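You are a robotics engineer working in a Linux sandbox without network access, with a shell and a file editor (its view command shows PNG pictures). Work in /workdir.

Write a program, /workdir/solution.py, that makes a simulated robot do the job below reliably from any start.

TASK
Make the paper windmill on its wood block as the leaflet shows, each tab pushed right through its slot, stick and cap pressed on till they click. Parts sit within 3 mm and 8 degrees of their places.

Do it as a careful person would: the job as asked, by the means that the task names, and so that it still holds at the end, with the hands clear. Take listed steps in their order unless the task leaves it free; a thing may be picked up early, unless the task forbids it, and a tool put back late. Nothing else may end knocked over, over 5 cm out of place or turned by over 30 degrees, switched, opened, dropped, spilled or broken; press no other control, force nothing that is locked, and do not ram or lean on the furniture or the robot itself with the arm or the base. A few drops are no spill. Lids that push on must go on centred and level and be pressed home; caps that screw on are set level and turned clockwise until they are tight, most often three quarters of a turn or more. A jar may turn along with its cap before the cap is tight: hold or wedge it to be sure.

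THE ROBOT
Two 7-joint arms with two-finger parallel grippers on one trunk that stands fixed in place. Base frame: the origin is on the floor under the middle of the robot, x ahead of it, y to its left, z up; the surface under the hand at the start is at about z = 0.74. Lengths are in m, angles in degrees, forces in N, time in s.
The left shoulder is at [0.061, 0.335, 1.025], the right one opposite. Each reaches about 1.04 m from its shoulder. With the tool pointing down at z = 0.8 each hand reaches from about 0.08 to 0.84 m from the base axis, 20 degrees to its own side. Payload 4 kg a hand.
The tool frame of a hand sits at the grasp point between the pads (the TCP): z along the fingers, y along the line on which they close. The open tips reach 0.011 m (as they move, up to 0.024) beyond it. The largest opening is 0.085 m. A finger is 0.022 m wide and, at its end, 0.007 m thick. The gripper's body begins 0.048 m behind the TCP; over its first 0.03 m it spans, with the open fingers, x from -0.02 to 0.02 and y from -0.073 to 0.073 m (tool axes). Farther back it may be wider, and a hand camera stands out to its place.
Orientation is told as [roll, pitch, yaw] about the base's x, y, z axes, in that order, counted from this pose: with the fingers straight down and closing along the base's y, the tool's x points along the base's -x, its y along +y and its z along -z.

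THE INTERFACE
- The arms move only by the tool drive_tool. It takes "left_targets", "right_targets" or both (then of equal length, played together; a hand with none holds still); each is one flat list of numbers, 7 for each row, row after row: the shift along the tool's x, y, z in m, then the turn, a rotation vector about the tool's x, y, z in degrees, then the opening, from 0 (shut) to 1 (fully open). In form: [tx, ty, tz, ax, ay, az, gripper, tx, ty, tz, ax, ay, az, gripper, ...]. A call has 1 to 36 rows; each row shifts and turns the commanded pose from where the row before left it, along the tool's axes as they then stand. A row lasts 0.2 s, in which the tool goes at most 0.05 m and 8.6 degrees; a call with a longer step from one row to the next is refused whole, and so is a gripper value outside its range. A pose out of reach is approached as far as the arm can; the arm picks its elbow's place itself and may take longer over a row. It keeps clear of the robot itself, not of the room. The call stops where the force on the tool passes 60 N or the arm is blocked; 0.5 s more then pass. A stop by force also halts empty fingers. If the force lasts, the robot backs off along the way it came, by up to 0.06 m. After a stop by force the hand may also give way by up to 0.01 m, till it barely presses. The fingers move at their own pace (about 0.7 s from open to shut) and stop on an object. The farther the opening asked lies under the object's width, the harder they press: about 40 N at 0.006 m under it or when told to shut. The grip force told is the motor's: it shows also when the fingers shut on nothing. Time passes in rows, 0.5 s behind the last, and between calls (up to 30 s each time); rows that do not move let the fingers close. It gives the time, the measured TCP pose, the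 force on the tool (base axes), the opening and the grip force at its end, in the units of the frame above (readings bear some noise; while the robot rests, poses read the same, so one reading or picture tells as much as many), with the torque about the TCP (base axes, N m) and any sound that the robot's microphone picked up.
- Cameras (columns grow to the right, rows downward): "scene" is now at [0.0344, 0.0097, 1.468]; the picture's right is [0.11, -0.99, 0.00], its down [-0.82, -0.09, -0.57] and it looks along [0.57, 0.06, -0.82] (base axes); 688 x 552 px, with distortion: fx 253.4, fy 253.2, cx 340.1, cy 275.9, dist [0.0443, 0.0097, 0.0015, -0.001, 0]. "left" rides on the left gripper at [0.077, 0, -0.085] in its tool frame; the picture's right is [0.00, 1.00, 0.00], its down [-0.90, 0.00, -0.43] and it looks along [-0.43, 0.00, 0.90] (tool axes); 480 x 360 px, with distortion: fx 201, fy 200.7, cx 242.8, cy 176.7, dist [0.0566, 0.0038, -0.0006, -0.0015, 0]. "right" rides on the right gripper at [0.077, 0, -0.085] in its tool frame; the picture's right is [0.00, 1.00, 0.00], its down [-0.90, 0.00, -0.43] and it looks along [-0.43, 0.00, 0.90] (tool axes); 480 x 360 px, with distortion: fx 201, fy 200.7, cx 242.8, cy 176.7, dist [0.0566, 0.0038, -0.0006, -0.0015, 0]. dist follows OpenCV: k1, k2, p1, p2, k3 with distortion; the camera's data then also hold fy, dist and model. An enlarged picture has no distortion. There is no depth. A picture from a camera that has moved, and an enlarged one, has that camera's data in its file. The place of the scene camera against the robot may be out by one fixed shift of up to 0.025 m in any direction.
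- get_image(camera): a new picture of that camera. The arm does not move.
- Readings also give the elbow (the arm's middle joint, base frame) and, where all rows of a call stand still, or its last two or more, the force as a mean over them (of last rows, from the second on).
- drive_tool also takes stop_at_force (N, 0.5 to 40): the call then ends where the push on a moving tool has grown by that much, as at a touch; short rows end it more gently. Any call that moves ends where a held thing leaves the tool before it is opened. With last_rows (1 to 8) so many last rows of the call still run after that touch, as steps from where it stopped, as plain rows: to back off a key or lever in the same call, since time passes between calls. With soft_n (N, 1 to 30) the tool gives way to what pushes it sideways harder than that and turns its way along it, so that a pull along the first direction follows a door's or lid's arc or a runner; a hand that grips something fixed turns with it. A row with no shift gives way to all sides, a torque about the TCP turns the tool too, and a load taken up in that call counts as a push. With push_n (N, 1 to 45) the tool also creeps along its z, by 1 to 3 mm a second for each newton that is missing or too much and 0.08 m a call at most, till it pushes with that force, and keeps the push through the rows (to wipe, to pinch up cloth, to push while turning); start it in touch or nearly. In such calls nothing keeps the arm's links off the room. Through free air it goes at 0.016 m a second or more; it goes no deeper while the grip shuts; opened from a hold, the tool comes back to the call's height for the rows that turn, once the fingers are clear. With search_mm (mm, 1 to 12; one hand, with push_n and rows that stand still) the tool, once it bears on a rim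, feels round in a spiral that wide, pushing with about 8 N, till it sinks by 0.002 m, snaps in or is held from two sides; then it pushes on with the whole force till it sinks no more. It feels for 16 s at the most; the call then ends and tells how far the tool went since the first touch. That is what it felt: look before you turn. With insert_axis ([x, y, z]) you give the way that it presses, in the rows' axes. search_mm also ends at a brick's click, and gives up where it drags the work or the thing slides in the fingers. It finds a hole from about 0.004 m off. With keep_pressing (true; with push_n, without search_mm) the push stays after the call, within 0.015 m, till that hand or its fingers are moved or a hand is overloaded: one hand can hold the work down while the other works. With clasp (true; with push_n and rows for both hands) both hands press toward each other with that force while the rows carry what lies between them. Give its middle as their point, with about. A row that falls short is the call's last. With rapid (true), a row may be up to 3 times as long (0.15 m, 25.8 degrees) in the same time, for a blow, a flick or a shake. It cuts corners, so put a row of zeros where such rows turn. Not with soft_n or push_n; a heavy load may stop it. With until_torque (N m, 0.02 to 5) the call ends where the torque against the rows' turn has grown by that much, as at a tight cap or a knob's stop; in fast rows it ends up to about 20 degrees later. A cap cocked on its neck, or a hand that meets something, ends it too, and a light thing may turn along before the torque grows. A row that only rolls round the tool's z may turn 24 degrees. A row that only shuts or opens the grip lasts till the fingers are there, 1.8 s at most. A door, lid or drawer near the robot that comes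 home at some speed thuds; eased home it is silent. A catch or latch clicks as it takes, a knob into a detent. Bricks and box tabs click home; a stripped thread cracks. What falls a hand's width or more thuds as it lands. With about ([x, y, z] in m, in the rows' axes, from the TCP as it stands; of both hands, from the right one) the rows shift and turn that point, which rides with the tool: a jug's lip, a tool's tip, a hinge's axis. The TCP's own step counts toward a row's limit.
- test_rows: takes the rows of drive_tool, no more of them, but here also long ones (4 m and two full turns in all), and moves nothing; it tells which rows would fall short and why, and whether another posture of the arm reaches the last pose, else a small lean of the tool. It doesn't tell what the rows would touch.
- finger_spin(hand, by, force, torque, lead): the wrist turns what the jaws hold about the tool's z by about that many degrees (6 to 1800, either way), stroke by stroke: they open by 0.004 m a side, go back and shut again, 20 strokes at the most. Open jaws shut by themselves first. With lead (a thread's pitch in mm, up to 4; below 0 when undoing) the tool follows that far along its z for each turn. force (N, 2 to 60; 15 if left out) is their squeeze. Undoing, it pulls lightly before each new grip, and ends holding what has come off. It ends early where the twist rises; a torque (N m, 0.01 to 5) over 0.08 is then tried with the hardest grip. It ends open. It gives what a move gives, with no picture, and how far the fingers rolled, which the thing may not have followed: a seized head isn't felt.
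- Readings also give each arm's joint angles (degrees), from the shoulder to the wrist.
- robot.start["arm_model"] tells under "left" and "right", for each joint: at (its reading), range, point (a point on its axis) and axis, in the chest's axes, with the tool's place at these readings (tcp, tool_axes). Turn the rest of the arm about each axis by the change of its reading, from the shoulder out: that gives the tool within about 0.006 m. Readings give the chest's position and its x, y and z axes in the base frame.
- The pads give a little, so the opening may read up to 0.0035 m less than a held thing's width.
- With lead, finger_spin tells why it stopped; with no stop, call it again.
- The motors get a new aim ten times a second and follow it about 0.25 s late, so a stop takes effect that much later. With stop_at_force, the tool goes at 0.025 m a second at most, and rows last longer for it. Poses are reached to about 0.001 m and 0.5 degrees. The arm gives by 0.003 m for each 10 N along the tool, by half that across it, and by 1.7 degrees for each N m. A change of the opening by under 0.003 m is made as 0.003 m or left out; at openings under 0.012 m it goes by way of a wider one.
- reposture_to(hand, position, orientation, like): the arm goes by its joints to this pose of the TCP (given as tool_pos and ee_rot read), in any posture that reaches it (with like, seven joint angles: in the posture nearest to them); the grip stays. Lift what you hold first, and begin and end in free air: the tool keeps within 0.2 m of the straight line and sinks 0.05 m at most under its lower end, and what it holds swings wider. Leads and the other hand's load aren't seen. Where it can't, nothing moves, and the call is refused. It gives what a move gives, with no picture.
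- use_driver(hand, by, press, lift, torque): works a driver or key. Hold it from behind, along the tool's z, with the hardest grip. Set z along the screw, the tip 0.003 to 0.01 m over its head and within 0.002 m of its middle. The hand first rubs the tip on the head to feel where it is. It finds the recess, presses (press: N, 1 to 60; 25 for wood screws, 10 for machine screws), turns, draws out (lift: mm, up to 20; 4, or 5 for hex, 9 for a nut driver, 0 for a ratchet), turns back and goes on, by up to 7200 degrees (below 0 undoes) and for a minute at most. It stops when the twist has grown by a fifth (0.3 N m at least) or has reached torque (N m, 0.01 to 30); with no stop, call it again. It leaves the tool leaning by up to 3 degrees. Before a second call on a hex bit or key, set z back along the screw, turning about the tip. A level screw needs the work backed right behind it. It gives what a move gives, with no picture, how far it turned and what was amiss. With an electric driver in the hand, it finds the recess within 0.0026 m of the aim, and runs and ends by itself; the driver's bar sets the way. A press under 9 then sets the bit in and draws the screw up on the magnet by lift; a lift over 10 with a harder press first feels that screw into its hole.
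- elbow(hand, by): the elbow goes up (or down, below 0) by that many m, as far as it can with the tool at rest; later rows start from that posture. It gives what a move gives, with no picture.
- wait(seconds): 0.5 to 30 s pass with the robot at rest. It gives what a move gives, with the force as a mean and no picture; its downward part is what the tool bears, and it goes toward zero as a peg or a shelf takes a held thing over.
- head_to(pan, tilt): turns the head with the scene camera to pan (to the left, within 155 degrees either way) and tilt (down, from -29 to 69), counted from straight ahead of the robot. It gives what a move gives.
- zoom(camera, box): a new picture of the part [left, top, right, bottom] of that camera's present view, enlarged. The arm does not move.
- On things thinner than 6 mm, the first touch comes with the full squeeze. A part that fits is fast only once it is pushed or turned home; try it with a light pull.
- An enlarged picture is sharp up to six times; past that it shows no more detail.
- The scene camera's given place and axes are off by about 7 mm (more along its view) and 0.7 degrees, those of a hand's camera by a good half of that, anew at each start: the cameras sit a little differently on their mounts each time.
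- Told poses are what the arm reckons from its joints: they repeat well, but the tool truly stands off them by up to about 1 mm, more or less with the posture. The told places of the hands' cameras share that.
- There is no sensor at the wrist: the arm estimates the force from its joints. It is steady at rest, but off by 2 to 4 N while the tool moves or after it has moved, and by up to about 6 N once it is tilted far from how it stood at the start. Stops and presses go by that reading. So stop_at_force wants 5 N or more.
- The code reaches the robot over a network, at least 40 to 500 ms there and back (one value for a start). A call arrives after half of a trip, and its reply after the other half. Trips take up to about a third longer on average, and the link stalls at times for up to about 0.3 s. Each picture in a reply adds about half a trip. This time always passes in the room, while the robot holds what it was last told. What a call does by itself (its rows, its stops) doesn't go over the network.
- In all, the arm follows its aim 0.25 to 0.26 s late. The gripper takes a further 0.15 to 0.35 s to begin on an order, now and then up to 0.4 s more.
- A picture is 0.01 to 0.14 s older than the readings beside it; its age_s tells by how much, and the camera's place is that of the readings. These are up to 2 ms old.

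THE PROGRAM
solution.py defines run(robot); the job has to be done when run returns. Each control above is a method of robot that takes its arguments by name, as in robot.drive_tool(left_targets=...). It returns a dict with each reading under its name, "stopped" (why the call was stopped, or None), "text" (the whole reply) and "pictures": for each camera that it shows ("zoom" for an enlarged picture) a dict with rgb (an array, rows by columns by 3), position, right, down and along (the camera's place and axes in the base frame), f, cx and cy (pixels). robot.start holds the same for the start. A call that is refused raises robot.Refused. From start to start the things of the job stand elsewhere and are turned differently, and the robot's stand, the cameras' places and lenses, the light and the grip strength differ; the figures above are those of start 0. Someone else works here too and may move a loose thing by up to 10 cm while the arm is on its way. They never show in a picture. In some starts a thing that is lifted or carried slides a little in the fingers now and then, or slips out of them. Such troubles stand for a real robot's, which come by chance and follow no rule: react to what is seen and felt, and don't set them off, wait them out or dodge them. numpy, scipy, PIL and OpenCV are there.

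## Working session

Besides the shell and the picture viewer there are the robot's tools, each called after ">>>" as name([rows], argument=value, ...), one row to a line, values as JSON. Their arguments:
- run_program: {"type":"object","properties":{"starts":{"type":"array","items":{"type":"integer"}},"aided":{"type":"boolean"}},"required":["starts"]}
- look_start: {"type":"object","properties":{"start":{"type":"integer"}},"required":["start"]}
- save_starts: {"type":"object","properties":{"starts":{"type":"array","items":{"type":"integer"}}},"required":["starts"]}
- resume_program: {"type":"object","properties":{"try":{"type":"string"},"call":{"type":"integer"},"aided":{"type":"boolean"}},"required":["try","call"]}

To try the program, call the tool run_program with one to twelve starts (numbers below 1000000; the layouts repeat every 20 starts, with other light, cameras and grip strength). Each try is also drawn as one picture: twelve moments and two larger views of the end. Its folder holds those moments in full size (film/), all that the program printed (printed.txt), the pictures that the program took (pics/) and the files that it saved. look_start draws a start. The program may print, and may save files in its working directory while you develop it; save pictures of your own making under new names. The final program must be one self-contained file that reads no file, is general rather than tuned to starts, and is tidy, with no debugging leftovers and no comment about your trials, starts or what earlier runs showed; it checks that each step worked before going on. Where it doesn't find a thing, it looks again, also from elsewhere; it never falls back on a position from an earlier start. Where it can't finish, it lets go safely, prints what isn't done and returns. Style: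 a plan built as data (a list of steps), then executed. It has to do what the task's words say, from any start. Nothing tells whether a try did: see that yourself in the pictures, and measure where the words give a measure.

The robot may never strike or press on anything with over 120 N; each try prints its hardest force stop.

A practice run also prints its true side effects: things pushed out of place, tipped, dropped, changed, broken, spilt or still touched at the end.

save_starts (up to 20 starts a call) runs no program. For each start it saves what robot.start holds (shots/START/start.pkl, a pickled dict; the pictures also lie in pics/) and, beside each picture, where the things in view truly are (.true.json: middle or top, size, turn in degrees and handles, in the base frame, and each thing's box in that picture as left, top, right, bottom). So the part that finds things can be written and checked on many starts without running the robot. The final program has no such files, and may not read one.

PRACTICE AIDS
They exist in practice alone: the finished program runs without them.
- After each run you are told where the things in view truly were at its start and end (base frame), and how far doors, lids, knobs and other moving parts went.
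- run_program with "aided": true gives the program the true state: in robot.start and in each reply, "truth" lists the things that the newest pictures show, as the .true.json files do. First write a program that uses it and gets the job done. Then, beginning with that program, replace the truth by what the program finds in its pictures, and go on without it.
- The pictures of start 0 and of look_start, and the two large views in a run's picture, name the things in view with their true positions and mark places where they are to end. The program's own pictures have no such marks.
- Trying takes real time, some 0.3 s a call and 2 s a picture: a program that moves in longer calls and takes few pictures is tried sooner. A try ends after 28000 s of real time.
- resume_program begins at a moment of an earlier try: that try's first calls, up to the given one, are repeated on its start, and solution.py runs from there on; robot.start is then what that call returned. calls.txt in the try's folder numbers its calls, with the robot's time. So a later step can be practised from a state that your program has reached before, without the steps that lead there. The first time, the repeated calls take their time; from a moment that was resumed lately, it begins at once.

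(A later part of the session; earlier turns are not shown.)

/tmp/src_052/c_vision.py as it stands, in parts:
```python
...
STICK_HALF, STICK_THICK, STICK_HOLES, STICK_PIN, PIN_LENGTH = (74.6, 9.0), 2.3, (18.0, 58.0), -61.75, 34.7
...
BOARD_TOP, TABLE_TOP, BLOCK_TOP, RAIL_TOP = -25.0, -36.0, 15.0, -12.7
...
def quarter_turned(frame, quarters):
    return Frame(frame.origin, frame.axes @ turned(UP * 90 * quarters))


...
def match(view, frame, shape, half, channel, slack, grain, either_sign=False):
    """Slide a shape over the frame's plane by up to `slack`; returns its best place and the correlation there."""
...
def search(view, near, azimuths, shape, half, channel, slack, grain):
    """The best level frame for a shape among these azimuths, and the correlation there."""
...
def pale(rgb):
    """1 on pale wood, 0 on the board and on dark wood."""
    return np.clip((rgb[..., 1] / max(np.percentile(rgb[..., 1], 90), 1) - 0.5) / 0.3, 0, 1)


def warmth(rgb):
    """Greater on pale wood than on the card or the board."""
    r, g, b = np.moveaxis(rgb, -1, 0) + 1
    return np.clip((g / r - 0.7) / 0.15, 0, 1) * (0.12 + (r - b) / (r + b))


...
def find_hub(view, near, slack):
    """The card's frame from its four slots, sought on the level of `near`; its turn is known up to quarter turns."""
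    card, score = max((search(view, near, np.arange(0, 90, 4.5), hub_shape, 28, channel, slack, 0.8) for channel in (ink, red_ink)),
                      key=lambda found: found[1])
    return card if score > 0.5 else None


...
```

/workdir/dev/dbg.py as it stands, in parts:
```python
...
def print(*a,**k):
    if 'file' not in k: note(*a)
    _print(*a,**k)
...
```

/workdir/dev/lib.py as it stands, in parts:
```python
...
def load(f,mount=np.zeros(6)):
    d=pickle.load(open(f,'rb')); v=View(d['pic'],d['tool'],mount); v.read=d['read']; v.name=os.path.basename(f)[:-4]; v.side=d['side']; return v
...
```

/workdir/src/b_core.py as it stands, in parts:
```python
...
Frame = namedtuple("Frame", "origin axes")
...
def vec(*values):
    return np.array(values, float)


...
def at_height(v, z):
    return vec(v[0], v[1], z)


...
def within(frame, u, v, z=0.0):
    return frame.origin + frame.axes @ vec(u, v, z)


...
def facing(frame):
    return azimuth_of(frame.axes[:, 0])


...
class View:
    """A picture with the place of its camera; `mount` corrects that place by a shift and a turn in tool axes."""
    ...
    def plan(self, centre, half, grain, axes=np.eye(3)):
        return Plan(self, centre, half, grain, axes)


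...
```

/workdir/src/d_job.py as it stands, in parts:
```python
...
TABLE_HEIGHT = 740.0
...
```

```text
truly, parts that move: windmill card fourth tip turns from 149 (shut) to 0 (open) degrees: -0 at the start, -1.1 to 154.9 on the way, 146.5 at the end; windmill card fourth vane turns from 80 (shut) to 0 (open) degrees: -0 at the start, -0 to 88.6 on the way, 83.8 at the end; windmill card third vane turns from 80 (shut) to 0 (open) degrees: -0 at the start, -0.1 to 97.1 on the way, 83.5 at the end; windmill card third tip turns from 149 (shut) to 0 (open) degrees: -0 at the start, -0 to 154.1 on the way, 146.6 at the end; windmill card second vane turns from 80 (shut) to 0 (open) degrees: -0 at the start, -0 to 90.8 on the way, 81.9 at the end; windmill card first tip turns from 149 (shut) to 0 (open) degrees: -0 at the start, -0 to 154.6 on the way, 146.8 at the end; windmill card second tip turns from 149 (shut) to 0 (open) degrees: -0 at the start, -0 to 154.7 on the way, 147.2 at the end; windmill card first vane turns from 80 (shut) to 0 (open) degrees: -0 at the start, -0 to 95.4 on the way, 82.8 at the end
The windmill is finished.

start 106: the program ran to its end; ended at 789 s after 343 calls; force stops 1, the hardest at 60 N; side effects: none; picture: runs/052_start106/film.png
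truly, at the start (base frame, m): hub bead middle [0.5, 0.129, 0.757], turned -145.0 degrees; hub bead middle [0.546, 0.309, 0.757], turned 146.0 degrees; windmill card middle [0.525, 0.015, 0.776], turned -45.0 degrees; pinned stick middle [0.527, 0.18, 0.781], turned 0.0 degrees; pin cap middle [0.624, 0.265, 0.76], turned 149.0 degrees; windmill card fourth tip middle [0.471, -0.071, 0.776], turned to -0.0 degrees (shut 149.0, open 0.0); windmill card fourth vane middle [0.511, -0.057, 0.776], turned to -0.0 degrees (shut 80.0, open 0.0); paper windmill board middle [0.525, -0.105, 0.765], turned -90.0 degrees; windmill card third vane middle [0.453, 0.029, 0.776], turned to -0.0 degrees (shut 80.0, open 0.0); windmill card first tip middle [0.611, -0.039, 0.776], turned to -0.0 degrees (shut 149.0, open 0.0); windmill card third tip middle [0.439, 0.069, 0.776], turned to -0.0 degrees (shut 149.0, open 0.0); windmill card first vane middle [0.597, 0.001, 0.776], turned to -0.0 degrees (shut 80.0, open 0.0); windmill card second vane middle [0.539, 0.087, 0.776], turned to -0.0 degrees (shut 80.0, open 0.0); windmill card second tip middle [0.579, 0.101, 0.776], turned to -0.0 degrees (shut 149.0, open 0.0); bamboo handle middle [0.525, -0.398, 0.791], turned -90.0 degrees
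truly, at the end (base frame, m): hub bead middle [0.524, -0.225, 0.813], turned 77.0 degrees; windmill card middle [0.526, -0.225, 0.806], turned -45.0 degrees; pinned stick middle [0.525, -0.287, 0.809], turned -90.0 degrees; pin cap middle [0.525, -0.225, 0.829], turned 39.0 degrees; windmill card second vane middle [0.529, -0.163, 0.823], turned to 82.8 degrees (shut 80.0, open 0.0); windmill card second tip middle [0.534, -0.183, 0.827], turned to 146.8 degrees (shut 149.0, open 0.0); windmill card third tip middle [0.484, -0.216, 0.827], turned to 146.6 degrees (shut 149.0, open 0.0); windmill card third vane middle [0.464, -0.222, 0.822], turned to 83.4 degrees (shut 80.0, open 0.0); windmill card first tip middle [0.567, -0.234, 0.827], turned to 147.0 degrees (shut 149.0, open 0.0); paper windmill board middle [0.525, -0.105, 0.765], turned -90.0 degrees; windmill card fourth tip middle [0.517, -0.266, 0.827], turned to 146.4 degrees (shut 149.0, open 0.0); windmill card first vane middle [0.587, -0.228, 0.823], turned to 82.4 degrees (shut 80.0, open 0.0); windmill card fourth vane middle [0.522, -0.286, 0.822], turned to 83.9 degrees (shut 80.0, open 0.0); bamboo handle middle [0.525, -0.398, 0.791], turned -90.0 degrees; paper windmill leaflet middle [0.885, -0.114, 0.873], turned -82.0 degrees
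truly, parts that move: windmill card fourth tip turns from 149 (shut) to 0 (open) degrees: -0 at the start, -0.7 to 154.9 on the way, 146.4 at the end; windmill card fourth vane turns from 80 (shut) to 0 (open) degrees: -0 at the start, -0.4 to 88.8 on the way, 83.9 at the end; windmill card third vane turns from 80 (shut) to 0 (open) degrees: -0 at the start, -0.1 to 90.7 on the way, 83.4 at the end; windmill card first tip turns from 149 (shut) to 0 (open) degrees: -0 at the start, -0 to 154.3 on the way, 147 at the end; windmill card third tip turns from 149 (shut) to 0 (open) degrees: -0 at the start, -0 to 154.9 on the way, 146.6 at the end; windmill card first vane turns from 80 (shut) to 0 (open) degrees: -0 at the start, -0.1 to 92.6 on the way, 82.4 at the end; windmill card second vane turns from 80 (shut) to 0 (open) degrees: -0 at the start, -0 to 90.9 on the way, 82.8 at the end; windmill card second tip turns from 149 (shut) to 0 (open) degrees: -0 at the start, -0 to 155 on the way, 146.8 at the end
Trying to fold vane 4 and push its tab through its slot: the right hand was stopped on its way: stopped in row 14 (left hand): the force on the tool passed its limit at 60 N (the readings are from after the stop); the commanded pose is now the measured one.
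The windmill is finished.

start 107: the program ran to its end; ended at 752 s after 327 calls; force stops 0; side effects: none; picture: runs/052_start107/film.png
truly, at the start (base frame, m): hub bead middle [0.555, 0.21, 0.757], turned 135.0 degrees; hub bead middle [0.298, 0.191, 0.757], turned -135.0 degrees; windmill card middle [0.425, 0.115, 0.776], turned -45.0 degrees; pinned stick middle [0.427, 0.28, 0.781], turned 0.0 degrees; pin cap middle [0.521, 0.399, 0.76], turned -20.0 degrees; windmill card fourth tip middle [0.371, 0.029, 0.776], turned to -0.0 degrees (shut 149.0, open 0.0); windmill card fourth vane middle [0.411, 0.043, 0.776], turned to -0.0 degrees (shut 80.0, open 0.0); windmill card second tip middle [0.479, 0.202, 0.776], turned to -0.0 degrees (shut 149.0, open 0.0); paper windmill board middle [0.425, -0.005, 0.765], turned -90.0 degrees; windmill card second vane middle [0.439, 0.187, 0.776], turned to -0.0 degrees (shut 80.0, open 0.0); windmill card first tip middle [0.511, 0.061, 0.776], turned to -0.0 degrees (shut 149.0, open 0.0); windmill card third vane middle [0.353, 0.129, 0.776], turned to -0.0 degrees (shut 80.0, open 0.0); windmill card third tip middle [0.339, 0.169, 0.776], turned to -0.0 degrees (shut 149.0, open 0.0); windmill card first vane middle [0.497, 0.101, 0.776], turned to -0.0 degrees (shut 80.0, open 0.0); bamboo handle middle [0.425, -0.298, 0.791], turned -90.0 degrees; paper windmill leaflet middle [0.739, -0.017, 0.873], turned -97.0 degrees
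truly, at the end (base frame, m): hub bead middle [0.425, -0.125, 0.813], turned -58.0 degrees; windmill card middle [0.426, -0.124, 0.806], turned -46.0 degrees; pinned stick middle [0.425, -0.187, 0.809], turned -90.0 degrees; pin cap middle [0.426, -0.124, 0.83], turned 126.0 degrees; windmill card second vane middle [0.431, -0.063, 0.822], turned to 81.3 degrees (shut 80.0, open 0.0); windmill card second tip middle [0.437, -0.083, 0.827], turned to 147.4 degrees (shut 149.0, open 0.0); windmill card third tip middle [0.385, -0.114, 0.827], turned to 146.6 degrees (shut 149.0, open 0.0); windmill card third vane middle [0.365, -0.119, 0.822], turned to 83.5 degrees (shut 80.0, open 0.0); windmill card first tip middle [0.467, -0.135, 0.827], turned to 147.2 degrees (shut 149.0, open 0.0); paper windmill board middle [0.425, -0.005, 0.765], turned -90.0 degrees; windmill card fourth tip middle [0.415, -0.166, 0.827], turned to 147.1 degrees (shut 149.0, open 0.0); windmill card first vane middle [0.487, -0.13, 0.823], turned to 81.9 degrees (shut 80.0, open 0.0); windmill card fourth vane middle [0.42, -0.186, 0.823], turned to 82.0 degrees (shut 80.0, open 0.0); bamboo handle middle [0.425, -0.298, 0.791], turned -90.0 degrees; paper windmill leaflet middle [0.739, -0.017, 0.873], turned -97.0 degrees
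truly, parts that move: windmill card fourth tip turns from 149 (shut) to 0 (open) degrees: -0 at the start, -0.5 to 154.8 on the way, 147.1 at the end; windmill card fourth vane turns from 80 (shut) to 0 (open) degrees: -0 at the start, -0 to 91.2 on the way, 82 at the end; windmill card second tip turns from 149 (shut) to 0 (open) degrees: -0 at the start, -0 to 154.5 on the way, 147.4 at the end; windmill card second vane turns from 80 (shut) to 0 (open) degrees: -0 at the start, -0.1 to 89 on the way, 81.3 at the end; windmill card first tip turns from 149 (shut) to 0 (open) degrees: -0 at the start, -0 to 155 on the way, 147.2 at the end; windmill card third vane turns from 80 (shut) to 0 (open) degrees: -0 at the start, -0.1 to 92 on the way, 83.5 at the end; windmill card third tip turns from 149 (shut) to 0 (open) degrees: -0 at the start, -0 to 155 on the way, 146.6 at the end; windmill card first vane turns from 80 (shut) to 0 (open) degrees: -0 at the start, -0.1 to 89.6 on the way, 81.9 at the end
The windmill is finished.

start 108: the program ran to its end; ended at 96 s after 48 calls; force stops 0; side effects: none; picture: runs/052_start108/film.png
truly, at the start (base frame, m): hub bead middle [0.427, 0.401, 0.757], turned -6.0 degrees; hub bead middle [0.408, 0.307, 0.757], turned -61.0 degrees; windmill card middle [0.525, 0.115, 0.776], turned -45.0 degrees; pinned stick middle [0.527, 0.28, 0.781], turned 0.0 degrees; pin cap middle [0.677, 0.389, 0.76], turned -134.0 degrees; windmill card fourth tip middle [0.471, 0.029, 0.776], turned to -0.0 degrees (shut 149.0, open 0.0); windmill card fourth vane middle [0.511, 0.043, 0.776], turned to -0.0 degrees (shut 80.0, open 0.0); windmill card third vane middle [0.453, 0.129, 0.776], turned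 to -0.0 degrees (shut 80.0, open 0.0); windmill card second vane middle [0.539, 0.187, 0.776], turned to -0.0 degrees (shut 80.0, open 0.0); windmill card second tip middle [0.579, 0.201, 0.776], turned to -0.0 degrees (shut 149.0, open 0.0); windmill card third tip middle [0.439, 0.169, 0.776], turned to -0.0 degrees (shut 149.0, open 0.0); paper windmill board middle [0.525, -0.005, 0.765], turned -90.0 degrees; windmill card first tip middle [0.611, 0.061, 0.776], turned to -0.0 degrees (shut 149.0, open 0.0); windmill card first vane middle [0.597, 0.101, 0.776], turned to -0.0 degrees (shut 80.0, open 0.0); bamboo handle middle [0.525, -0.298, 0.791], turned -90.0 degrees
truly, at the end (base frame, m): hub bead middle [0.427, 0.401, 0.757], turned -6.0 degrees; hub bead middle [0.408, 0.307, 0.757], turned -61.0 degrees; windmill card middle [0.525, 0.115, 0.776], turned -45.0 degrees; pinned stick middle [0.527, 0.28, 0.781], turned 0.0 degrees; pin cap middle [0.677, 0.389, 0.76], turned -134.0 degrees; windmill card second vane middle [0.539, 0.187, 0.776], turned to -0.0 degrees (shut 80.0, open 0.0); windmill card second tip middle [0.579, 0.201, 0.776], turned to -0.0 degrees (shut 149.0, open 0.0); windmill card third tip middle [0.439, 0.169, 0.776], turned to -0.0 degrees (shut 149.0, open 0.0); windmill card third vane middle [0.453, 0.129, 0.776], turned to -0.0 degrees (shut 80.0, open 0.0); windmill card first vane middle [0.597, 0.101, 0.776], turned to -0.0 degrees (shut 80.0, open 0.0); windmill card fourth vane middle [0.511, 0.043, 0.776], turned to -0.0 degrees (shut 80.0, open 0.0); windmill card first tip middle [0.611, 0.061, 0.776], turned to -0.0 degrees (shut 149.0, open 0.0); windmill card fourth tip middle [0.471, 0.029, 0.776], turned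 to -0.0 degrees (shut 149.0, open 0.0); paper windmill board middle [0.525, -0.005, 0.765], turned -90.0 degrees; bamboo handle middle [0.525, -0.298, 0.791], turned -90.0 degrees; paper windmill leaflet middle [0.861, -0.032, 0.873], turned -92.0 degrees
truly, parts that move: windmill card fourth tip turns from 149 (shut) to 0 (open) degrees: -0 at the start, -0 to -0 on the way, -0 at the end; windmill card fourth vane turns from 80 (shut) to 0 (open) degrees: -0 at the start, -0 to -0 on the way, -0 at the end; windmill card third vane turns from 80 (shut) to 0 (open) degrees: -0 at the start, -0 to -0 on the way, -0 at the end; windmill card second vane turns from 80 (shut) to 0 (open) degrees: -0 at the start, -0 to -0 on the way, -0 at the end; windmill card second tip turns from 149 (shut) to 0 (open) degrees: -0 at the start, -0 to -0 on the way, -0 at the end; windmill card third tip turns from 149 (shut) to 0 (open) degrees: -0 at the start, -0 to -0 on the way, -0 at the end; windmill card first tip turns from 149 (shut) to 0 (open) degrees: -0 at the start, -0 to -0 on the way, -0 at the end; windmill card first vane turns from 80 (shut) to 0 (open) degrees: -0 at the start, -0 to -0 on the way, -0 at the end
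Trying to find the card and the board: the left camera did not see the card.
Trying to find the card and the board: the left camera did not see the card.
Trying to find the card and the board: the left camera did not see the card.
Trying to find the card and the board: the left camera did not see the card.
Not done: find the card and the board; set the stick on the handle's pegs; press the stick on; find the pin; hold the handle down; put the first bead on the pin; let the handle go; see that nothing lies on the card; put the card on the pin; feel that the handle lies in its pockets; see that the card lies on the bead; measure the card on the pin; fold vane 1 and push its tab through its slot; fold vane 2 and push its tab through its slot; fold vane 3 and push its tab through its slot; fold vane 4 and push its tab through its slot; turn the wheel to stand as on the leaflet; hold the handle down again; find the pin in the wheel; put the second bead on the pin; put the cap on the pin; press the cap on; let the handle go again; check the windmill.

start 109: the program ran to its end; ended at 671 s after 324 calls; force stops 0; side effects: none; picture: runs/052_start109/film.png
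truly, at the start (base frame, m): hub bead middle [0.388, 0.231, 0.757], turned 89.0 degrees; hub bead middle [0.608, 0.297, 0.757], turned -152.0 degrees; windmill card middle [0.475, 0.015, 0.776], turned -45.0 degrees; pinned stick middle [0.477, 0.18, 0.781], turned 0.0 degrees; pin cap middle [0.615, 0.222, 0.76], turned 46.0 degrees; windmill card fourth tip middle [0.421, -0.071, 0.776], turned to -0.0 degrees (shut 149.0, open 0.0); windmill card fourth vane middle [0.461, -0.057, 0.776], turned to -0.0 degrees (shut 80.0, open 0.0); windmill card first tip middle [0.561, -0.039, 0.776], turned to -0.0 degrees (shut 149.0, open 0.0); paper windmill board middle [0.475, -0.105, 0.765], turned -90.0 degrees; windmill card third vane middle [0.403, 0.029, 0.776], turned to -0.0 degrees (shut 80.0, open 0.0); windmill card first vane middle [0.547, 0.001, 0.776], turned to -0.0 degrees (shut 80.0, open 0.0); windmill card third tip middle [0.389, 0.069, 0.776], turned to -0.0 degrees (shut 149.0, open 0.0); windmill card second tip middle [0.529, 0.101, 0.776], turned to -0.0 degrees (shut 149.0, open 0.0); windmill card second vane middle [0.489, 0.087, 0.776], turned to -0.0 degrees (shut 80.0, open 0.0); bamboo handle middle [0.475, -0.398, 0.791], turned -90.0 degrees
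truly, at the end (base frame, m): hub bead middle [0.474, -0.225, 0.813], turned -82.0 degrees; windmill card middle [0.474, -0.225, 0.806], turned -44.0 degrees; pinned stick middle [0.475, -0.287, 0.809], turned -90.0 degrees; pin cap middle [0.475, -0.225, 0.83], turned -65.0 degrees; windmill card second vane middle [0.477, -0.164, 0.822], turned to 83.1 degrees (shut 80.0, open 0.0); windmill card second tip middle [0.483, -0.184, 0.826], turned to 146.7 degrees (shut 149.0, open 0.0); windmill card third tip middle [0.433, -0.217, 0.827], turned to 146.5 degrees (shut 149.0, open 0.0); windmill card third vane middle [0.413, -0.222, 0.823], turned to 83.7 degrees (shut 80.0, open 0.0); windmill card first tip middle [0.516, -0.234, 0.827], turned to 146.9 degrees (shut 149.0, open 0.0); paper windmill board middle [0.475, -0.105, 0.765], turned -90.0 degrees; windmill card fourth tip middle [0.466, -0.266, 0.827], turned to 146.4 degrees (shut 149.0, open 0.0); windmill card first vane middle [0.536, -0.228, 0.822], turned to 82.8 degrees (shut 80.0, open 0.0); windmill card fourth vane middle [0.471, -0.286, 0.823], turned to 84.0 degrees (shut 80.0, open 0.0); bamboo handle middle [0.475, -0.398, 0.791], turned -90.0 degrees; paper windmill leaflet middle [0.828, -0.212, 0.873], turned -108.0 degrees
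truly, parts that move: windmill card fourth tip turns from 149 (shut) to 0 (open) degrees: -0 at the start, -0.3 to 154.7 on the way, 146.4 at the end; windmill card fourth vane turns from 80 (shut) to 0 (open) degrees: -0 at the start, -0.4 to 89.8 on the way, 84 at the end; windmill card first tip turns from 149 (shut) to 0 (open) degrees: -0 at the start, -0 to 154.6 on the way, 146.9 at the end; windmill card third vane turns from 80 (shut) to 0 (open) degrees: -0 at the start, -0.1 to 93.9 on the way, 83.7 at the end; windmill card first vane turns from 80 (shut) to 0 (open) degrees: -0 at the start, -0 to 90.2 on the way, 82.8 at the end; windmill card third tip turns from 149 (shut) to 0 (open) degrees: -0 at the start, -0 to 154.4 on the way, 146.5 at the end; windmill card second tip turns from 149 (shut) to 0 (open) degrees: -0 at the start, -0 to 154.2 on the way, 146.7 at the end; windmill card second vane turns from 80 (shut) to 0 (open) degrees: -0 at the start, -0 to 90 on the way, 83.1 at the end
The windmill is finished.

start 110: the program ran to its end; ended at 659 s after 334 calls; force stops 0; side effects: none; picture: runs/052_start110/film.png
truly, at the start (base frame, m): hub bead middle [0.468, 0.257, 0.757], turned -121.0 degrees; hub bead middle [0.547, 0.285, 0.757], turned -8.0 degrees; windmill card middle [0.425, 0.015, 0.776], turned -45.0 degrees; pinned stick middle [0.427, 0.18, 0.781], turned 0.0 degrees; pin cap middle [0.559, 0.233, 0.76], turned 105.0 degrees; windmill card fourth vane middle [0.411, -0.057, 0.776], turned to -0.0 degrees (shut 80.0, open 0.0); windmill card fourth tip middle [0.371, -0.071, 0.776], turned to -0.0 degrees (shut 149.0, open 0.0); windmill card first tip middle [0.511, -0.039, 0.776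], turned to -0.0 degrees (shut 149.0, open 0.0); windmill card first vane middle [0.497, 0.001, 0.776], turned to -0.0 degrees (shut 80.0, open 0.0); paper windmill board middle [0.425, -0.105, 0.765], turned -90.0 degrees; windmill card third vane middle [0.353, 0.029, 0.776], turned to -0.0 degrees (shut 80.0, open 0.0); windmill card second vane middle [0.439, 0.087, 0.776], turned to -0.0 degrees (shut 80.0, open 0.0); windmill card third tip middle [0.339, 0.069, 0.776], turned to -0.0 degrees (shut 149.0, open 0.0); windmill card second tip middle [0.479, 0.101, 0.776], turned to -0.0 degrees (shut 149.0, open 0.0); bamboo handle middle [0.425, -0.398, 0.791], turned -90.0 degrees
truly, at the end (base frame, m): hub bead middle [0.425, -0.225, 0.813], turned 79.0 degrees; windmill card middle [0.425, -0.225, 0.806], turned -47.0 degrees; pinned stick middle [0.425, -0.287, 0.809], turned -90.0 degrees; pin cap middle [0.425, -0.225, 0.83], turned -20.0 degrees; windmill card second vane middle [0.432, -0.164, 0.823], turned to 83.2 degrees (shut 80.0, open 0.0); windmill card second tip middle [0.436, -0.184, 0.827], turned to 146.7 degrees (shut 149.0, open 0.0); windmill card third tip middle [0.384, -0.214, 0.827], turned to 146.8 degrees (shut 149.0, open 0.0); windmill card third vane middle [0.364, -0.218, 0.822], turned to 82.9 degrees (shut 80.0, open 0.0); windmill card first tip middle [0.466, -0.236, 0.827], turned to 146.8 degrees (shut 149.0, open 0.0); paper windmill board middle [0.425, -0.105, 0.765], turned -90.0 degrees; windmill card fourth tip middle [0.414, -0.266, 0.827], turned to 147.0 degrees (shut 149.0, open 0.0); windmill card first vane middle [0.486, -0.231, 0.823], turned to 82.8 degrees (shut 80.0, open 0.0); windmill card fourth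 vane middle [0.419, -0.286, 0.822], turned to 82.3 degrees (shut 80.0, open 0.0); bamboo handle middle [0.425, -0.398, 0.791], turned -90.0 degrees; paper windmill leaflet middle [0.807, -0.18, 0.873], turned -80.0 degrees
truly, parts that move: windmill card fourth vane turns from 80 (shut) to 0 (open) degrees: -0 at the start, -0 to 90.6 on the way, 82.3 at the end; windmill card fourth tip turns from 149 (shut) to 0 (open) degrees: -0 at the start, -0 to 154.6 on the way, 147 at the end; windmill card first tip turns from 149 (shut) to 0 (open) degrees: -0 at the start, -0 to 155 on the way, 146.8 at the end; windmill card first vane turns from 80 (shut) to 0 (open) degrees: -0 at the start, -0.1 to 91.2 on the way, 82.8 at the end; windmill card third vane turns from 80 (shut) to 0 (open) degrees: -0 at the start, -0.1 to 93.5 on the way, 82.9 at the end; windmill card second vane turns from 80 (shut) to 0 (open) degrees: -0 at the start, -0 to 91.3 on the way, 83.2 at the end; windmill card third tip turns from 149 (shut) to 0 (open) degrees: -0 at the start, -0 to 154.4 on the way, 146.8 at the end; windmill card second tip turns from 149 (shut) to 0 (open) degrees: -0 at the start, -0 to 154.7 on the way, 146.7 at the end
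Trying to put the first bead on the pin: the fingers missed the bead.
The windmill is finished.

start 113: the program ran to its end; ended at 676 s after 351 calls; force stops 1, the hardest at 60 N; side effects: none; picture: runs/052_start113/film.png
truly, at the start (base frame, m): hub bead middle [0.454, 0.387, 0.757], turned 140.0 degrees; hub bead middle [0.719, 0.405, 0.757], turned -89.0 degrees; windmill card middle [0.575, 0.115, 0.776], turned -45.0 degrees; pinned stick middle [0.577, 0.28, 0.781], turned 0.0 degrees; pin cap middle [0.686, 0.336, 0.76], turned -21.0 degrees; windmill card fourth tip middle [0.521, 0.029, 0.776], turned to -0.0 degrees (shut 149.0, open 0.0); windmill card fourth vane middle [0.561, 0.043, 0.776], turned to -0.0 degrees (shut 80.0, open 0.0); windmill card third vane middle [0.503, 0.129, 0.776], turned to -0.0 degrees (shut 80.0, open 0.0); windmill card third tip middle [0.489, 0.169, 0.776], turned to -0.0 degrees (shut 149.0, open 0.0); windmill card second vane middle [0.589, 0.187, 0.776], turned to -0.0 degrees (shut 80.0, open 0.0); windmill card second tip middle [0.629, 0.202, 0.776], turned to -0.0 degrees (shut 149.0, open 0.0); paper windmill board middle [0.575, -0.005, 0.765], turned -90.0 degrees
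truly, at the end (base frame, m): hub bead middle [0.575, -0.124, 0.813], turned -70.0 degrees; windmill card middle [0.575, -0.124, 0.806], turned -46.0 degrees; pinned stick middle [0.575, -0.187, 0.809], turned -90.0 degrees; pin cap middle [0.575, -0.125, 0.829], turned -104.0 degrees; windmill card second vane middle [0.58, -0.062, 0.822], turned to 81.0 degrees (shut 80.0, open 0.0); windmill card second tip middle [0.586, -0.082, 0.826], turned to 147.5 degrees (shut 149.0, open 0.0); windmill card third tip middle [0.534, -0.115, 0.827], turned to 146.6 degrees (shut 149.0, open 0.0); windmill card third vane middle [0.514, -0.12, 0.823], turned to 83.5 degrees (shut 80.0, open 0.0); windmill card first tip middle [0.617, -0.134, 0.827], turned to 147.4 degrees (shut 149.0, open 0.0); paper windmill board middle [0.575, -0.005, 0.765], turned -90.0 degrees; windmill card fourth tip middle [0.566, -0.165, 0.827], turned to 146.5 degrees (shut 149.0, open 0.0); windmill card first vane middle [0.637, -0.129, 0.822], turned to 81.3 degrees (shut 80.0, open 0.0); windmill card fourth vane middle [0.571, -0.185, 0.823], turned to 83.7 degrees (shut 80.0, open 0.0); bamboo handle middle [0.575, -0.298, 0.791], turned -90.0 degrees; paper windmill leaflet middle [0.915, -0.087, 0.873], turned -77.0 degrees
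truly, parts that move: windmill card fourth tip turns from 149 (shut) to 0 (open) degrees: -0 at the start, -0.3 to 154.6 on the way, 146.5 at the end; windmill card fourth vane turns from 80 (shut) to 0 (open) degrees: -0 at the start, -0 to 90.5 on the way, 83.7 at the end; windmill card third vane turns from 80 (shut) to 0 (open) degrees: -0 at the start, -0.1 to 93.9 on the way, 83.5 at the end; windmill card third tip turns from 149 (shut) to 0 (open) degrees: -0 at the start, -0 to 155.1 on the way, 146.6 at the end; windmill card second vane turns from 80 (shut) to 0 (open) degrees: -0 at the start, -0 to 86.9 on the way, 81 at the end; windmill card second tip turns from 149 (shut) to 0 (open) degrees: -0 at the start, -0 to 154.8 on the way, 147.5 at the end; windmill card first vane turns from 80 (shut) to 0 (open) degrees: -0 at the start, -0 to 88.7 on the way, 81.3 at the end; windmill card first tip turns from 149 (shut) to 0 (open) degrees: -0 at the start, -0 to 155.5 on the way, 147.4 at the end
Trying to fold vane 2 and push its tab through its slot: the right hand was stopped on its way: stopped in row 13 (left hand): the force on the tool passed its limit at 60 N (the readings are from after the stop); the commanded pose is now the measured one.
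Trying to put the cap on the pin: the cap was not found.
The windmill is finished.
```

```bash
cd /workdir; ls runs/052_start108 runs/052_start108/pics runs/052_start102/pics; head -30 runs/052_start108/calls.txt | cut -c1-220; cat runs/052_start108/pics/*zoom*.json | head -60 | tr -d ' \n' | cut -c1-600
```

```text
runs/052_start102/pics:
000_left.json
000_left.png
000_right.json
000_right.png
000_scene.json
000_scene.png
002_zoom.json
002_zoom.png
005_zoom.json
005_zoom.png
007_zoom.json
007_zoom.png
010_zoom.json
010_zoom.png
012_zoom.json
012_zoom.png
015_zoom.json
015_zoom.png
017_left.json
017_left.png
020_zoom.json
020_zoom.png
022_zoom.json
022_zoom.png
035_left.json
035_left.png
037_left.json
037_left.png
040_left.json
040_left.png
042_left.json
042_left.png
046_left.json
046_left.png
049_left.json
049_left.png
051_left.json
051_left.png
054_left.json
054_left.png
056_left.json
056_left.png
061_left.json
061_left.png
064_left.json
064_left.png
066_left.json
066_left.png
069_left.json
069_left.png
071_left.json
071_left.png
074_left.json
074_left.png

runs/052_start108:
calls.txt
film
film.png
pics
printed.txt
solution.py

runs/052_start108/pics:
000_left.json
000_left.png
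000_right.json
000_right.png
000_scene.json
000_scene.png
002_zoom.json
002_zoom.png
005_zoom.json
005_zoom.png
007_zoom.json
007_zoom.png
010_zoom.json
010_zoom.png
012_zoom.json
012_zoom.png
015_zoom.json
015_zoom.png
016_zoom.json
016_zoom.png
020_zoom.json
020_zoom.png
023_zoom.json
023_zoom.png
025_zoom.json
025_zoom.png
028_zoom.json
028_zoom.png
030_zoom.json
030_zoom.png
031_zoom.json
031_zoom.png
035_zoom.json
035_zoom.png
038_zoom.json
038_zoom.png
040_zoom.json
040_zoom.png
043_zoom.json
043_zoom.png
045_zoom.json
045_zoom.png
046_zoom.json
046_zoom.png
050_zoom.json
050_zoom.png
053_zoom.json
053_zoom.png
055_zoom.json
055_zoom.png
058_zoom.json
058_zoom.png
060_zoom.json
060_zoom.png
1 3.6 s drive_tool
2 3.7 s zoom
3 10.8 s drive_tool
4 11.0 s zoom
5 13.2 s drive_tool
6 13.3 s zoom
7 17.2 s drive_tool
8 17.4 s zoom
9 21.2 s drive_tool
10 21.4 s zoom
11 23.8 s drive_tool
12 24.0 s zoom
13 24.5 s zoom
14 30.2 s drive_tool
15 34.9 s drive_tool
16 35.1 s zoom
17 37.3 s drive_tool
18 37.5 s zoom
19 41.3 s drive_tool
20 41.5 s zoom
21 45.4 s drive_tool
22 45.5 s zoom
23 48.0 s drive_tool
24 48.1 s zoom
25 48.5 s zoom
26 54.4 s drive_tool
27 59.1 s drive_tool
28 59.3 s zoom
29 61.5 s drive_tool
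30 61.7 s zoom
{"position":[0.0265,0.0093,1.4605],"right":[0.1124,-0.9937,0.0],"down":[-0.8612,-0.0975,-0.4988],"along":[0.4956,0.0561,-0.8667],"f":811.6,"cx":343.7,"cy":253.2,"age_s":0.119}{"position":[0.499,0.2528,0.9251],"right":[1.0,0.0042,-0.0002],"down":[0.0025,-0.5648,0.8252],"along":[0.0034,-0.8252,-0.5648],"f":461.2,"cx":240.1,"cy":247.7,"age_s":0.125}{"position":[0.4994,0.1568,0.9849],"right":[1.0,-0.0043,-0.0023],"down":[-0.0028,-0.903,0.4297],"along":[-0.004,-0.4296,-0.903],"f":458.2,"cx":237.8,"cy":246.0,"age_s":0.14}{"position":[0.5641,0.0917,0.9867],"right":[0.007,-1.0,-0.003],"down":[-0.9043,
```

```bash
cd /workdir && cat > /tmp/mont.py <<'E'
import sys
from PIL import Image, ImageDraw
d=sys.argv[1]; cols=int(sys.argv[2]); names=sys.argv[3:]
import glob
fs=[f for n in names for f in sorted(glob.glob(f'{d}/{n}*.png'))]
W,H=480,360
M=Image.new('RGB',(W*cols,H*((len(fs)+cols-1)//cols)))
for i,f in enumerate(fs):
    im=Image.open(f).convert('RGB').resize((W,H)); ImageDraw.Draw(im).text((4,4),f.split('/')[-1],fill=(255,255,0)); M.paste(im,(i%cols*W,i//cols*H))
M.save('/tmp/m.png')
E
python3 /tmp/mont.py runs/052_start108/pics 3 002 005 007 010 012 015; cp /tmp/m.png /tmp/m1.png; python3 /tmp/mont.py runs/052_start102/pics 3 035 037 040 042 046 049
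```

```text
(no output)
```

View /tmp/m1.png

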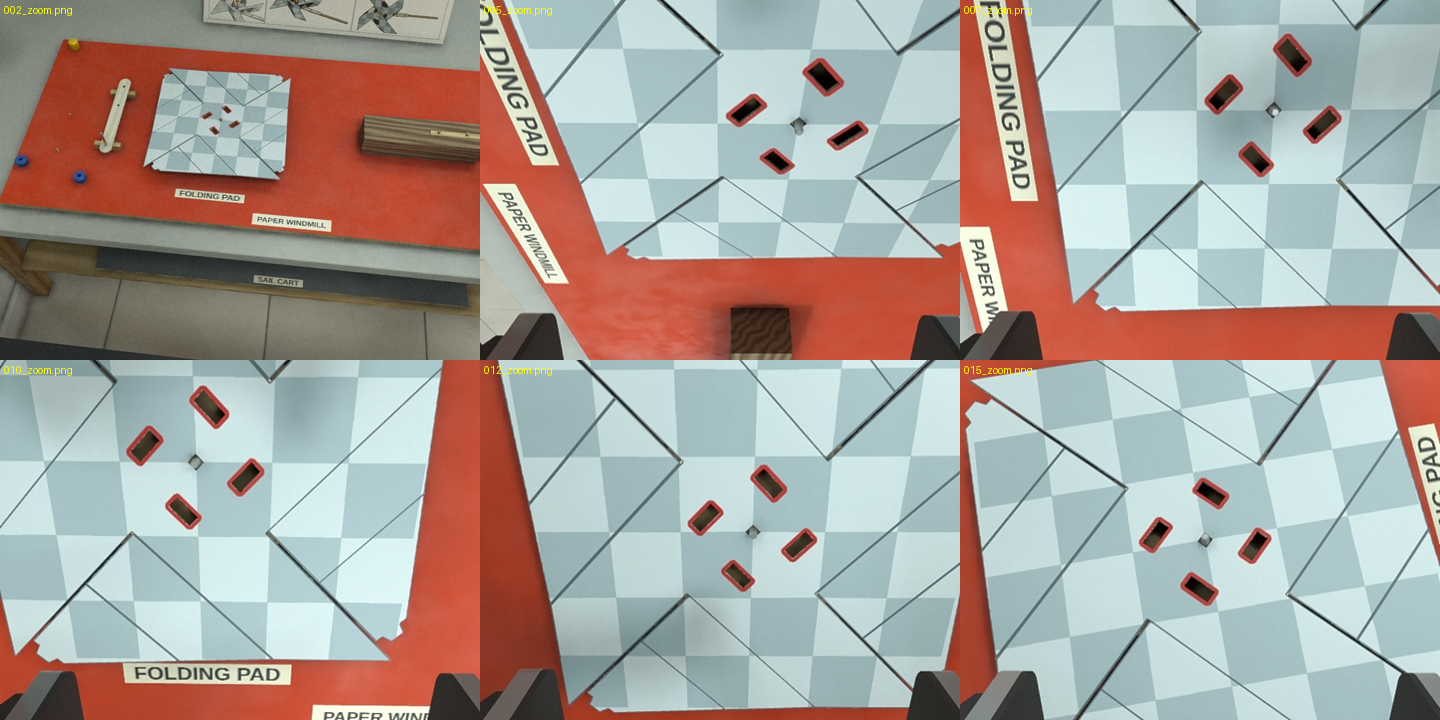

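View /tmp/m.png

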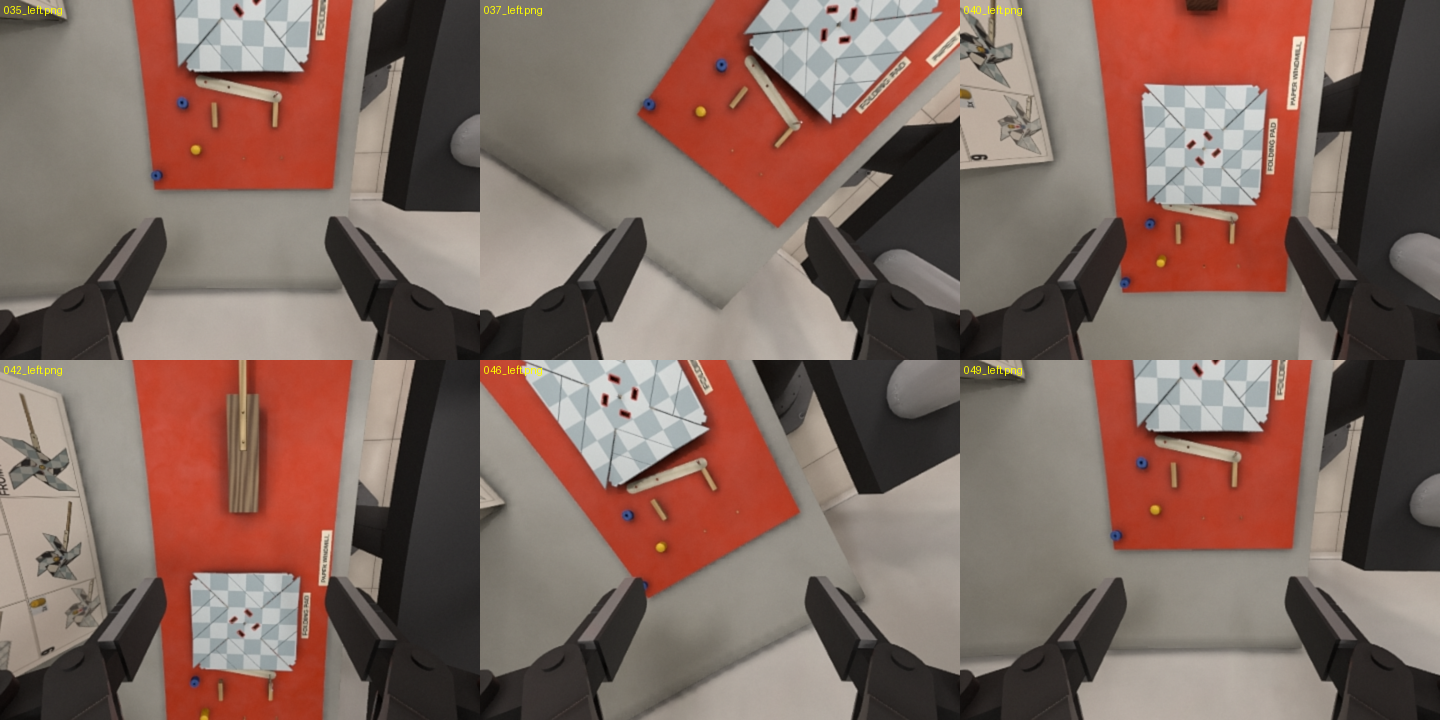

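```bash
cd /workdir && cat dev/lib.py; cat > /tmp/l.py <<'E'
import sys,json,glob,numpy as np
from PIL import Image
src=''.join(open(f).read() for f in sorted(glob.glob('/workdir/src/*.py')))
def note(*a): pass
exec(src)
np.set_printoptions(linewidth=200,suppress=True,precision=2)
def pic(path):
    d=json.load(open(path+'.json')); d['rgb']=np.array(Image.open(path+'.png').convert('RGB')); return d
E
cat > /tmp/t.py <<'E'
exec(open('/tmp/l.py').read())
d='runs/052_start108/pics/'
near = vec(500, 60, TABLE_HEIGHT - TABLE_TOP)
c=find_hub(View(pic(d+'002_zoom')),near,250); print(c.origin,facing(c))
for n in '005 007 010 012 015'.split():
    v=View(pic(d+n+'_zoom'))
    print(n,[(lambda r:(r[0].origin,round(facing(r[0])),round(float(r[1]),2)))(search(v,c.origin,np.arange(0,90,4.5),hub_shape,28,ch,sl,0.8)) for ch in (ink,red_ink) for sl in (45,70)])
E
python3 /tmp/t.py
```

```text
import glob,pickle,sys,os
from PIL import Image, ImageDraw
for _f in sorted(glob.glob('/workdir/src/*.py')): exec(compile(open(_f).read(),_f,'exec'))
np.set_printoptions(linewidth=200,suppress=True,precision=2)
def files(run,tag=''): return sorted(glob.glob(f'/workdir/runs/{run}*/v/*{tag}.pkl'))
def load(f,mount=np.zeros(6)):
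    d=pickle.load(open(f,'rb')); v=View(d['pic'],d['tool'],mount); v.read=d['read']; v.name=os.path.basename(f)[:-4]; v.side=d['side']; return v
def sheet(ims,cols,scale=1,names=None,out='/tmp/m.png'):
    ims=[Image.fromarray(np.clip(i,0,255).astype(np.uint8)).convert('RGB') for i in ims]
    ims=[i.resize((int(i.width*scale),int(i.height*scale)),Image.LANCZOS) for i in ims]
    w=max(i.width for i in ims); h=max(i.height for i in ims); M=Image.new('RGB',(w*cols,h*((len(ims)+cols-1)//cols)))
    for k,i in enumerate(ims):
        if names: ImageDraw.Draw(i).text((3,3),names[k],fill=(0,255,0))
        M.paste(i,((k%cols)*w,(k//cols)*h))
    M.save(out)
def calib(run,tag='cal',z=776):
    vs=[load(f) for f in files(run,tag)]
    gs=[turned_nearest(find_hub(v,v.towards(v.origin+v.ray((240,180)),z),40),-45) for v in vs]
    return fit_card(vs,gs,True)
def gridded(P,step=10):
    im=np.clip(P.rgb,0,255).astype(np.uint8).copy(); n=P.middle
    for k in range(-40,41):
        x=int(round(n[0]+k*step/P.grain)); y=int(round(n[1]+k*step/P.grain))
        if 0<=x<im.shape[1]: im[::3,x]=(0,255,0); cv2.putText(im,str(k*step),(x+2,22),0,0.35,(0,255,255))
        if 0<=y<im.shape[0]: im[y,::3]=(0,255,0); cv2.putText(im,str(k*step),(2,y-2),0,0.35,(0,255,255))
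    return im
[498.16  91.38 776.  ] 45.99340465664864
005 [(array([525.6 ,  81.53, 776.  ]), 65, 0.39), (array([531.43, 125.85, 776.  ]), 45, 0.96), (array([513.52,  84.76, 776.  ]), 29, 0.4), (array([531.41, 125.85, 776.  ]), 45, 0.95)]
007 [(array([532.3 , 121.55, 776.  ]), 61, 0.4), (array([532.06, 124.26, 776.  ]), 45, 0.93), (array([532.24, 121.05, 776.  ]), 61, 0.41), (array([532.04, 124.31, 776.  ]), 45, 0.94)]
010 [(array([535.42, 111.48, 776.  ]), 45, 0.94), (array([535.42, 111.47, 776.  ]), 45, 0.95), (array([535.41, 111.44, 776.  ]), 45, 0.94), (array([535.41, 111.44, 776.  ]), 45, 0.94)]
012 [(array([521.33, 107.99, 776.  ]), 45, 0.95), (array([521.33, 107.99, 776.  ]), 45, 0.95), (array([521.35, 108.04, 776.  ]), 45, 0.94), (array([521.35, 108.04, 776.  ]), 45, 0.94)]
015 [(array([520.47, 108.6 , 776.  ]), 44, 0.88), (array([520.47, 108.61, 776.  ]), 44, 0.88), (array([520.46, 108.63, 776.  ]), 44, 0.87), (array([520.46, 108.63, 776.  ]), 44, 0.87)]
```

```bash
cd /workdir && cat > /tmp/t.py <<'E'
exec(open('/tmp/l.py').read())
d='runs/052_start102/pics/'
ims=[]
for n in '017 035 037 040 046'.split():
    v=View(pic(d+n+'_left')); near=at_height(v.origin,776+RAIL_TOP+STICK_THICK)
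    for ch in (pale,warmth):
        s,sc=search(v, near, np.arange(0, 180, 3.0), stick_shape, np.add(STICK_HALF, 6), ch, 130, 1.2)
        print(n,ch.__name__,v.origin,s.origin,round(facing(s)),round(float(sc),2))
        for q in (0,2):
            st=quarter_turned(s,q)
            for c2 in (greenness,warmth):
                f=[match(v, Frame(within(st, x, 0), st.axes), hole_shape, 4.5, c2, 7, 0.1) for x in STICK_HOLES]
                print('     ',q,c2.__name__,[round(float(a[1]),2) for a in f],round(np.linalg.norm(f[0][0]-f[1][0]),1))
    if n=='035':
        P=v.plan(vec(482,237,769),110,0.5); ims=[P.rgb,np.repeat(pale(P.rgb)[...,None],3,2)*255,np.repeat(warmth(P.rgb)[...,None],3,2)*700]
Image.fromarray(np.clip(np.hstack(ims),0,255).astype(np.uint8)).save('/tmp/m.png')
E
python3 /tmp/t.py
```

```text
017 pale [ 473.9  314.4 1138. ] [478.18 278.08 765.6 ] 0 0.79
      0 greenness [0.86, 0.87] 41.1
      0 warmth [0.0, 0.41] 33.6
      2 greenness [0.5, 0.0] 46.6
      2 warmth [0.34, 0.45] 43.3
017 warmth [ 473.9  314.4 1138. ] [476.2  278.85 765.6 ] 0 0.79
      0 greenness [0.86, 0.87] 41.1
      0 warmth [0.4, 0.0] 46.5
      2 greenness [0.0, 0.0] 40.0
      2 warmth [0.34, 0.46] 49.9
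035 pale [ 474.1  314.7 1136.7] [480.82 237.43 765.6 ] 170 0.87
      0 greenness [0.53, 0.71] 48.3
      0 warmth [0.36, 0.44] 43.2
      2 greenness [0.86, 0.57] 39.9
      2 warmth [0.0, 0.74] 40.4
035 warmth [ 474.1  314.7 1136.7] [481.27 236.93 765.6 ] 169 0.89
      0 greenness [0.53, 0.71] 48.3
      0 warmth [0.36, 0.44] 36.3
      2 greenness [0.86, 0.57] 39.9
      2 warmth [0.41, 0.74] 33.3
037 pale [ 505.4  344.5 1137.1] [482.1  236.65 765.6 ] 170 0.87
      0 greenness [0.54, 0.43] 43.0
      0 warmth [0.39, 0.47] 40.4
      2 greenness [0.85, 0.54] 39.8
      2 warmth [0.0, 0.55] 40.7
037 warmth [ 505.4  344.5 1137.1] [482.68 236.36 765.6 ] 169 0.91
      0 greenness [0.54, 0.43] 42.9
      0 warmth [0.39, 0.47] 40.4
      2 greenness [0.85, 0.54] 39.8
      2 warmth [0.0, 0.55] 40.1
040 pale [ 473.8   93.6 1136.3] [349.6 121.2 765.6] 91 0.61
      0 greenness [0.53, 0.57] 34.7
      0 warmth [0.71, 0.0] 31.7
      2 greenness [0.49, 0.25] 42.6
      2 warmth [0.65, 0.42] 35.8
040 warmth [ 473.8   93.6 1136.3] [349.6 104.4 765.6] 91 0.58
      0 greenness [0.54, 0.0] 45.2
      0 warmth [0.6, 0.44] 30.5
      2 greenness [0.62, 0.33] 32.6
      2 warmth [0.58, 0.0] 30.5
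046 pale [ 413.3  314.6 1137.8] [479.93 238.81 765.6 ] 170 0.86
      0 greenness [0.51, 0.74] 35.5
      0 warmth [0.35, 0.51] 49.1
      2 greenness [0.83, 0.47] 39.8
      2 warmth [0.75, 0.66] 39.7
046 warmth [ 413.3  314.6 1137.8] [480.46 237.99 765.6 ] 169 0.92
      0 greenness [0.0, 0.74] 42.7
      0 warmth [0.36, 0.52] 37.9
      2 greenness [0.83, 0.47] 39.8
      2 warmth [0.75, 0.66] 39.7
```

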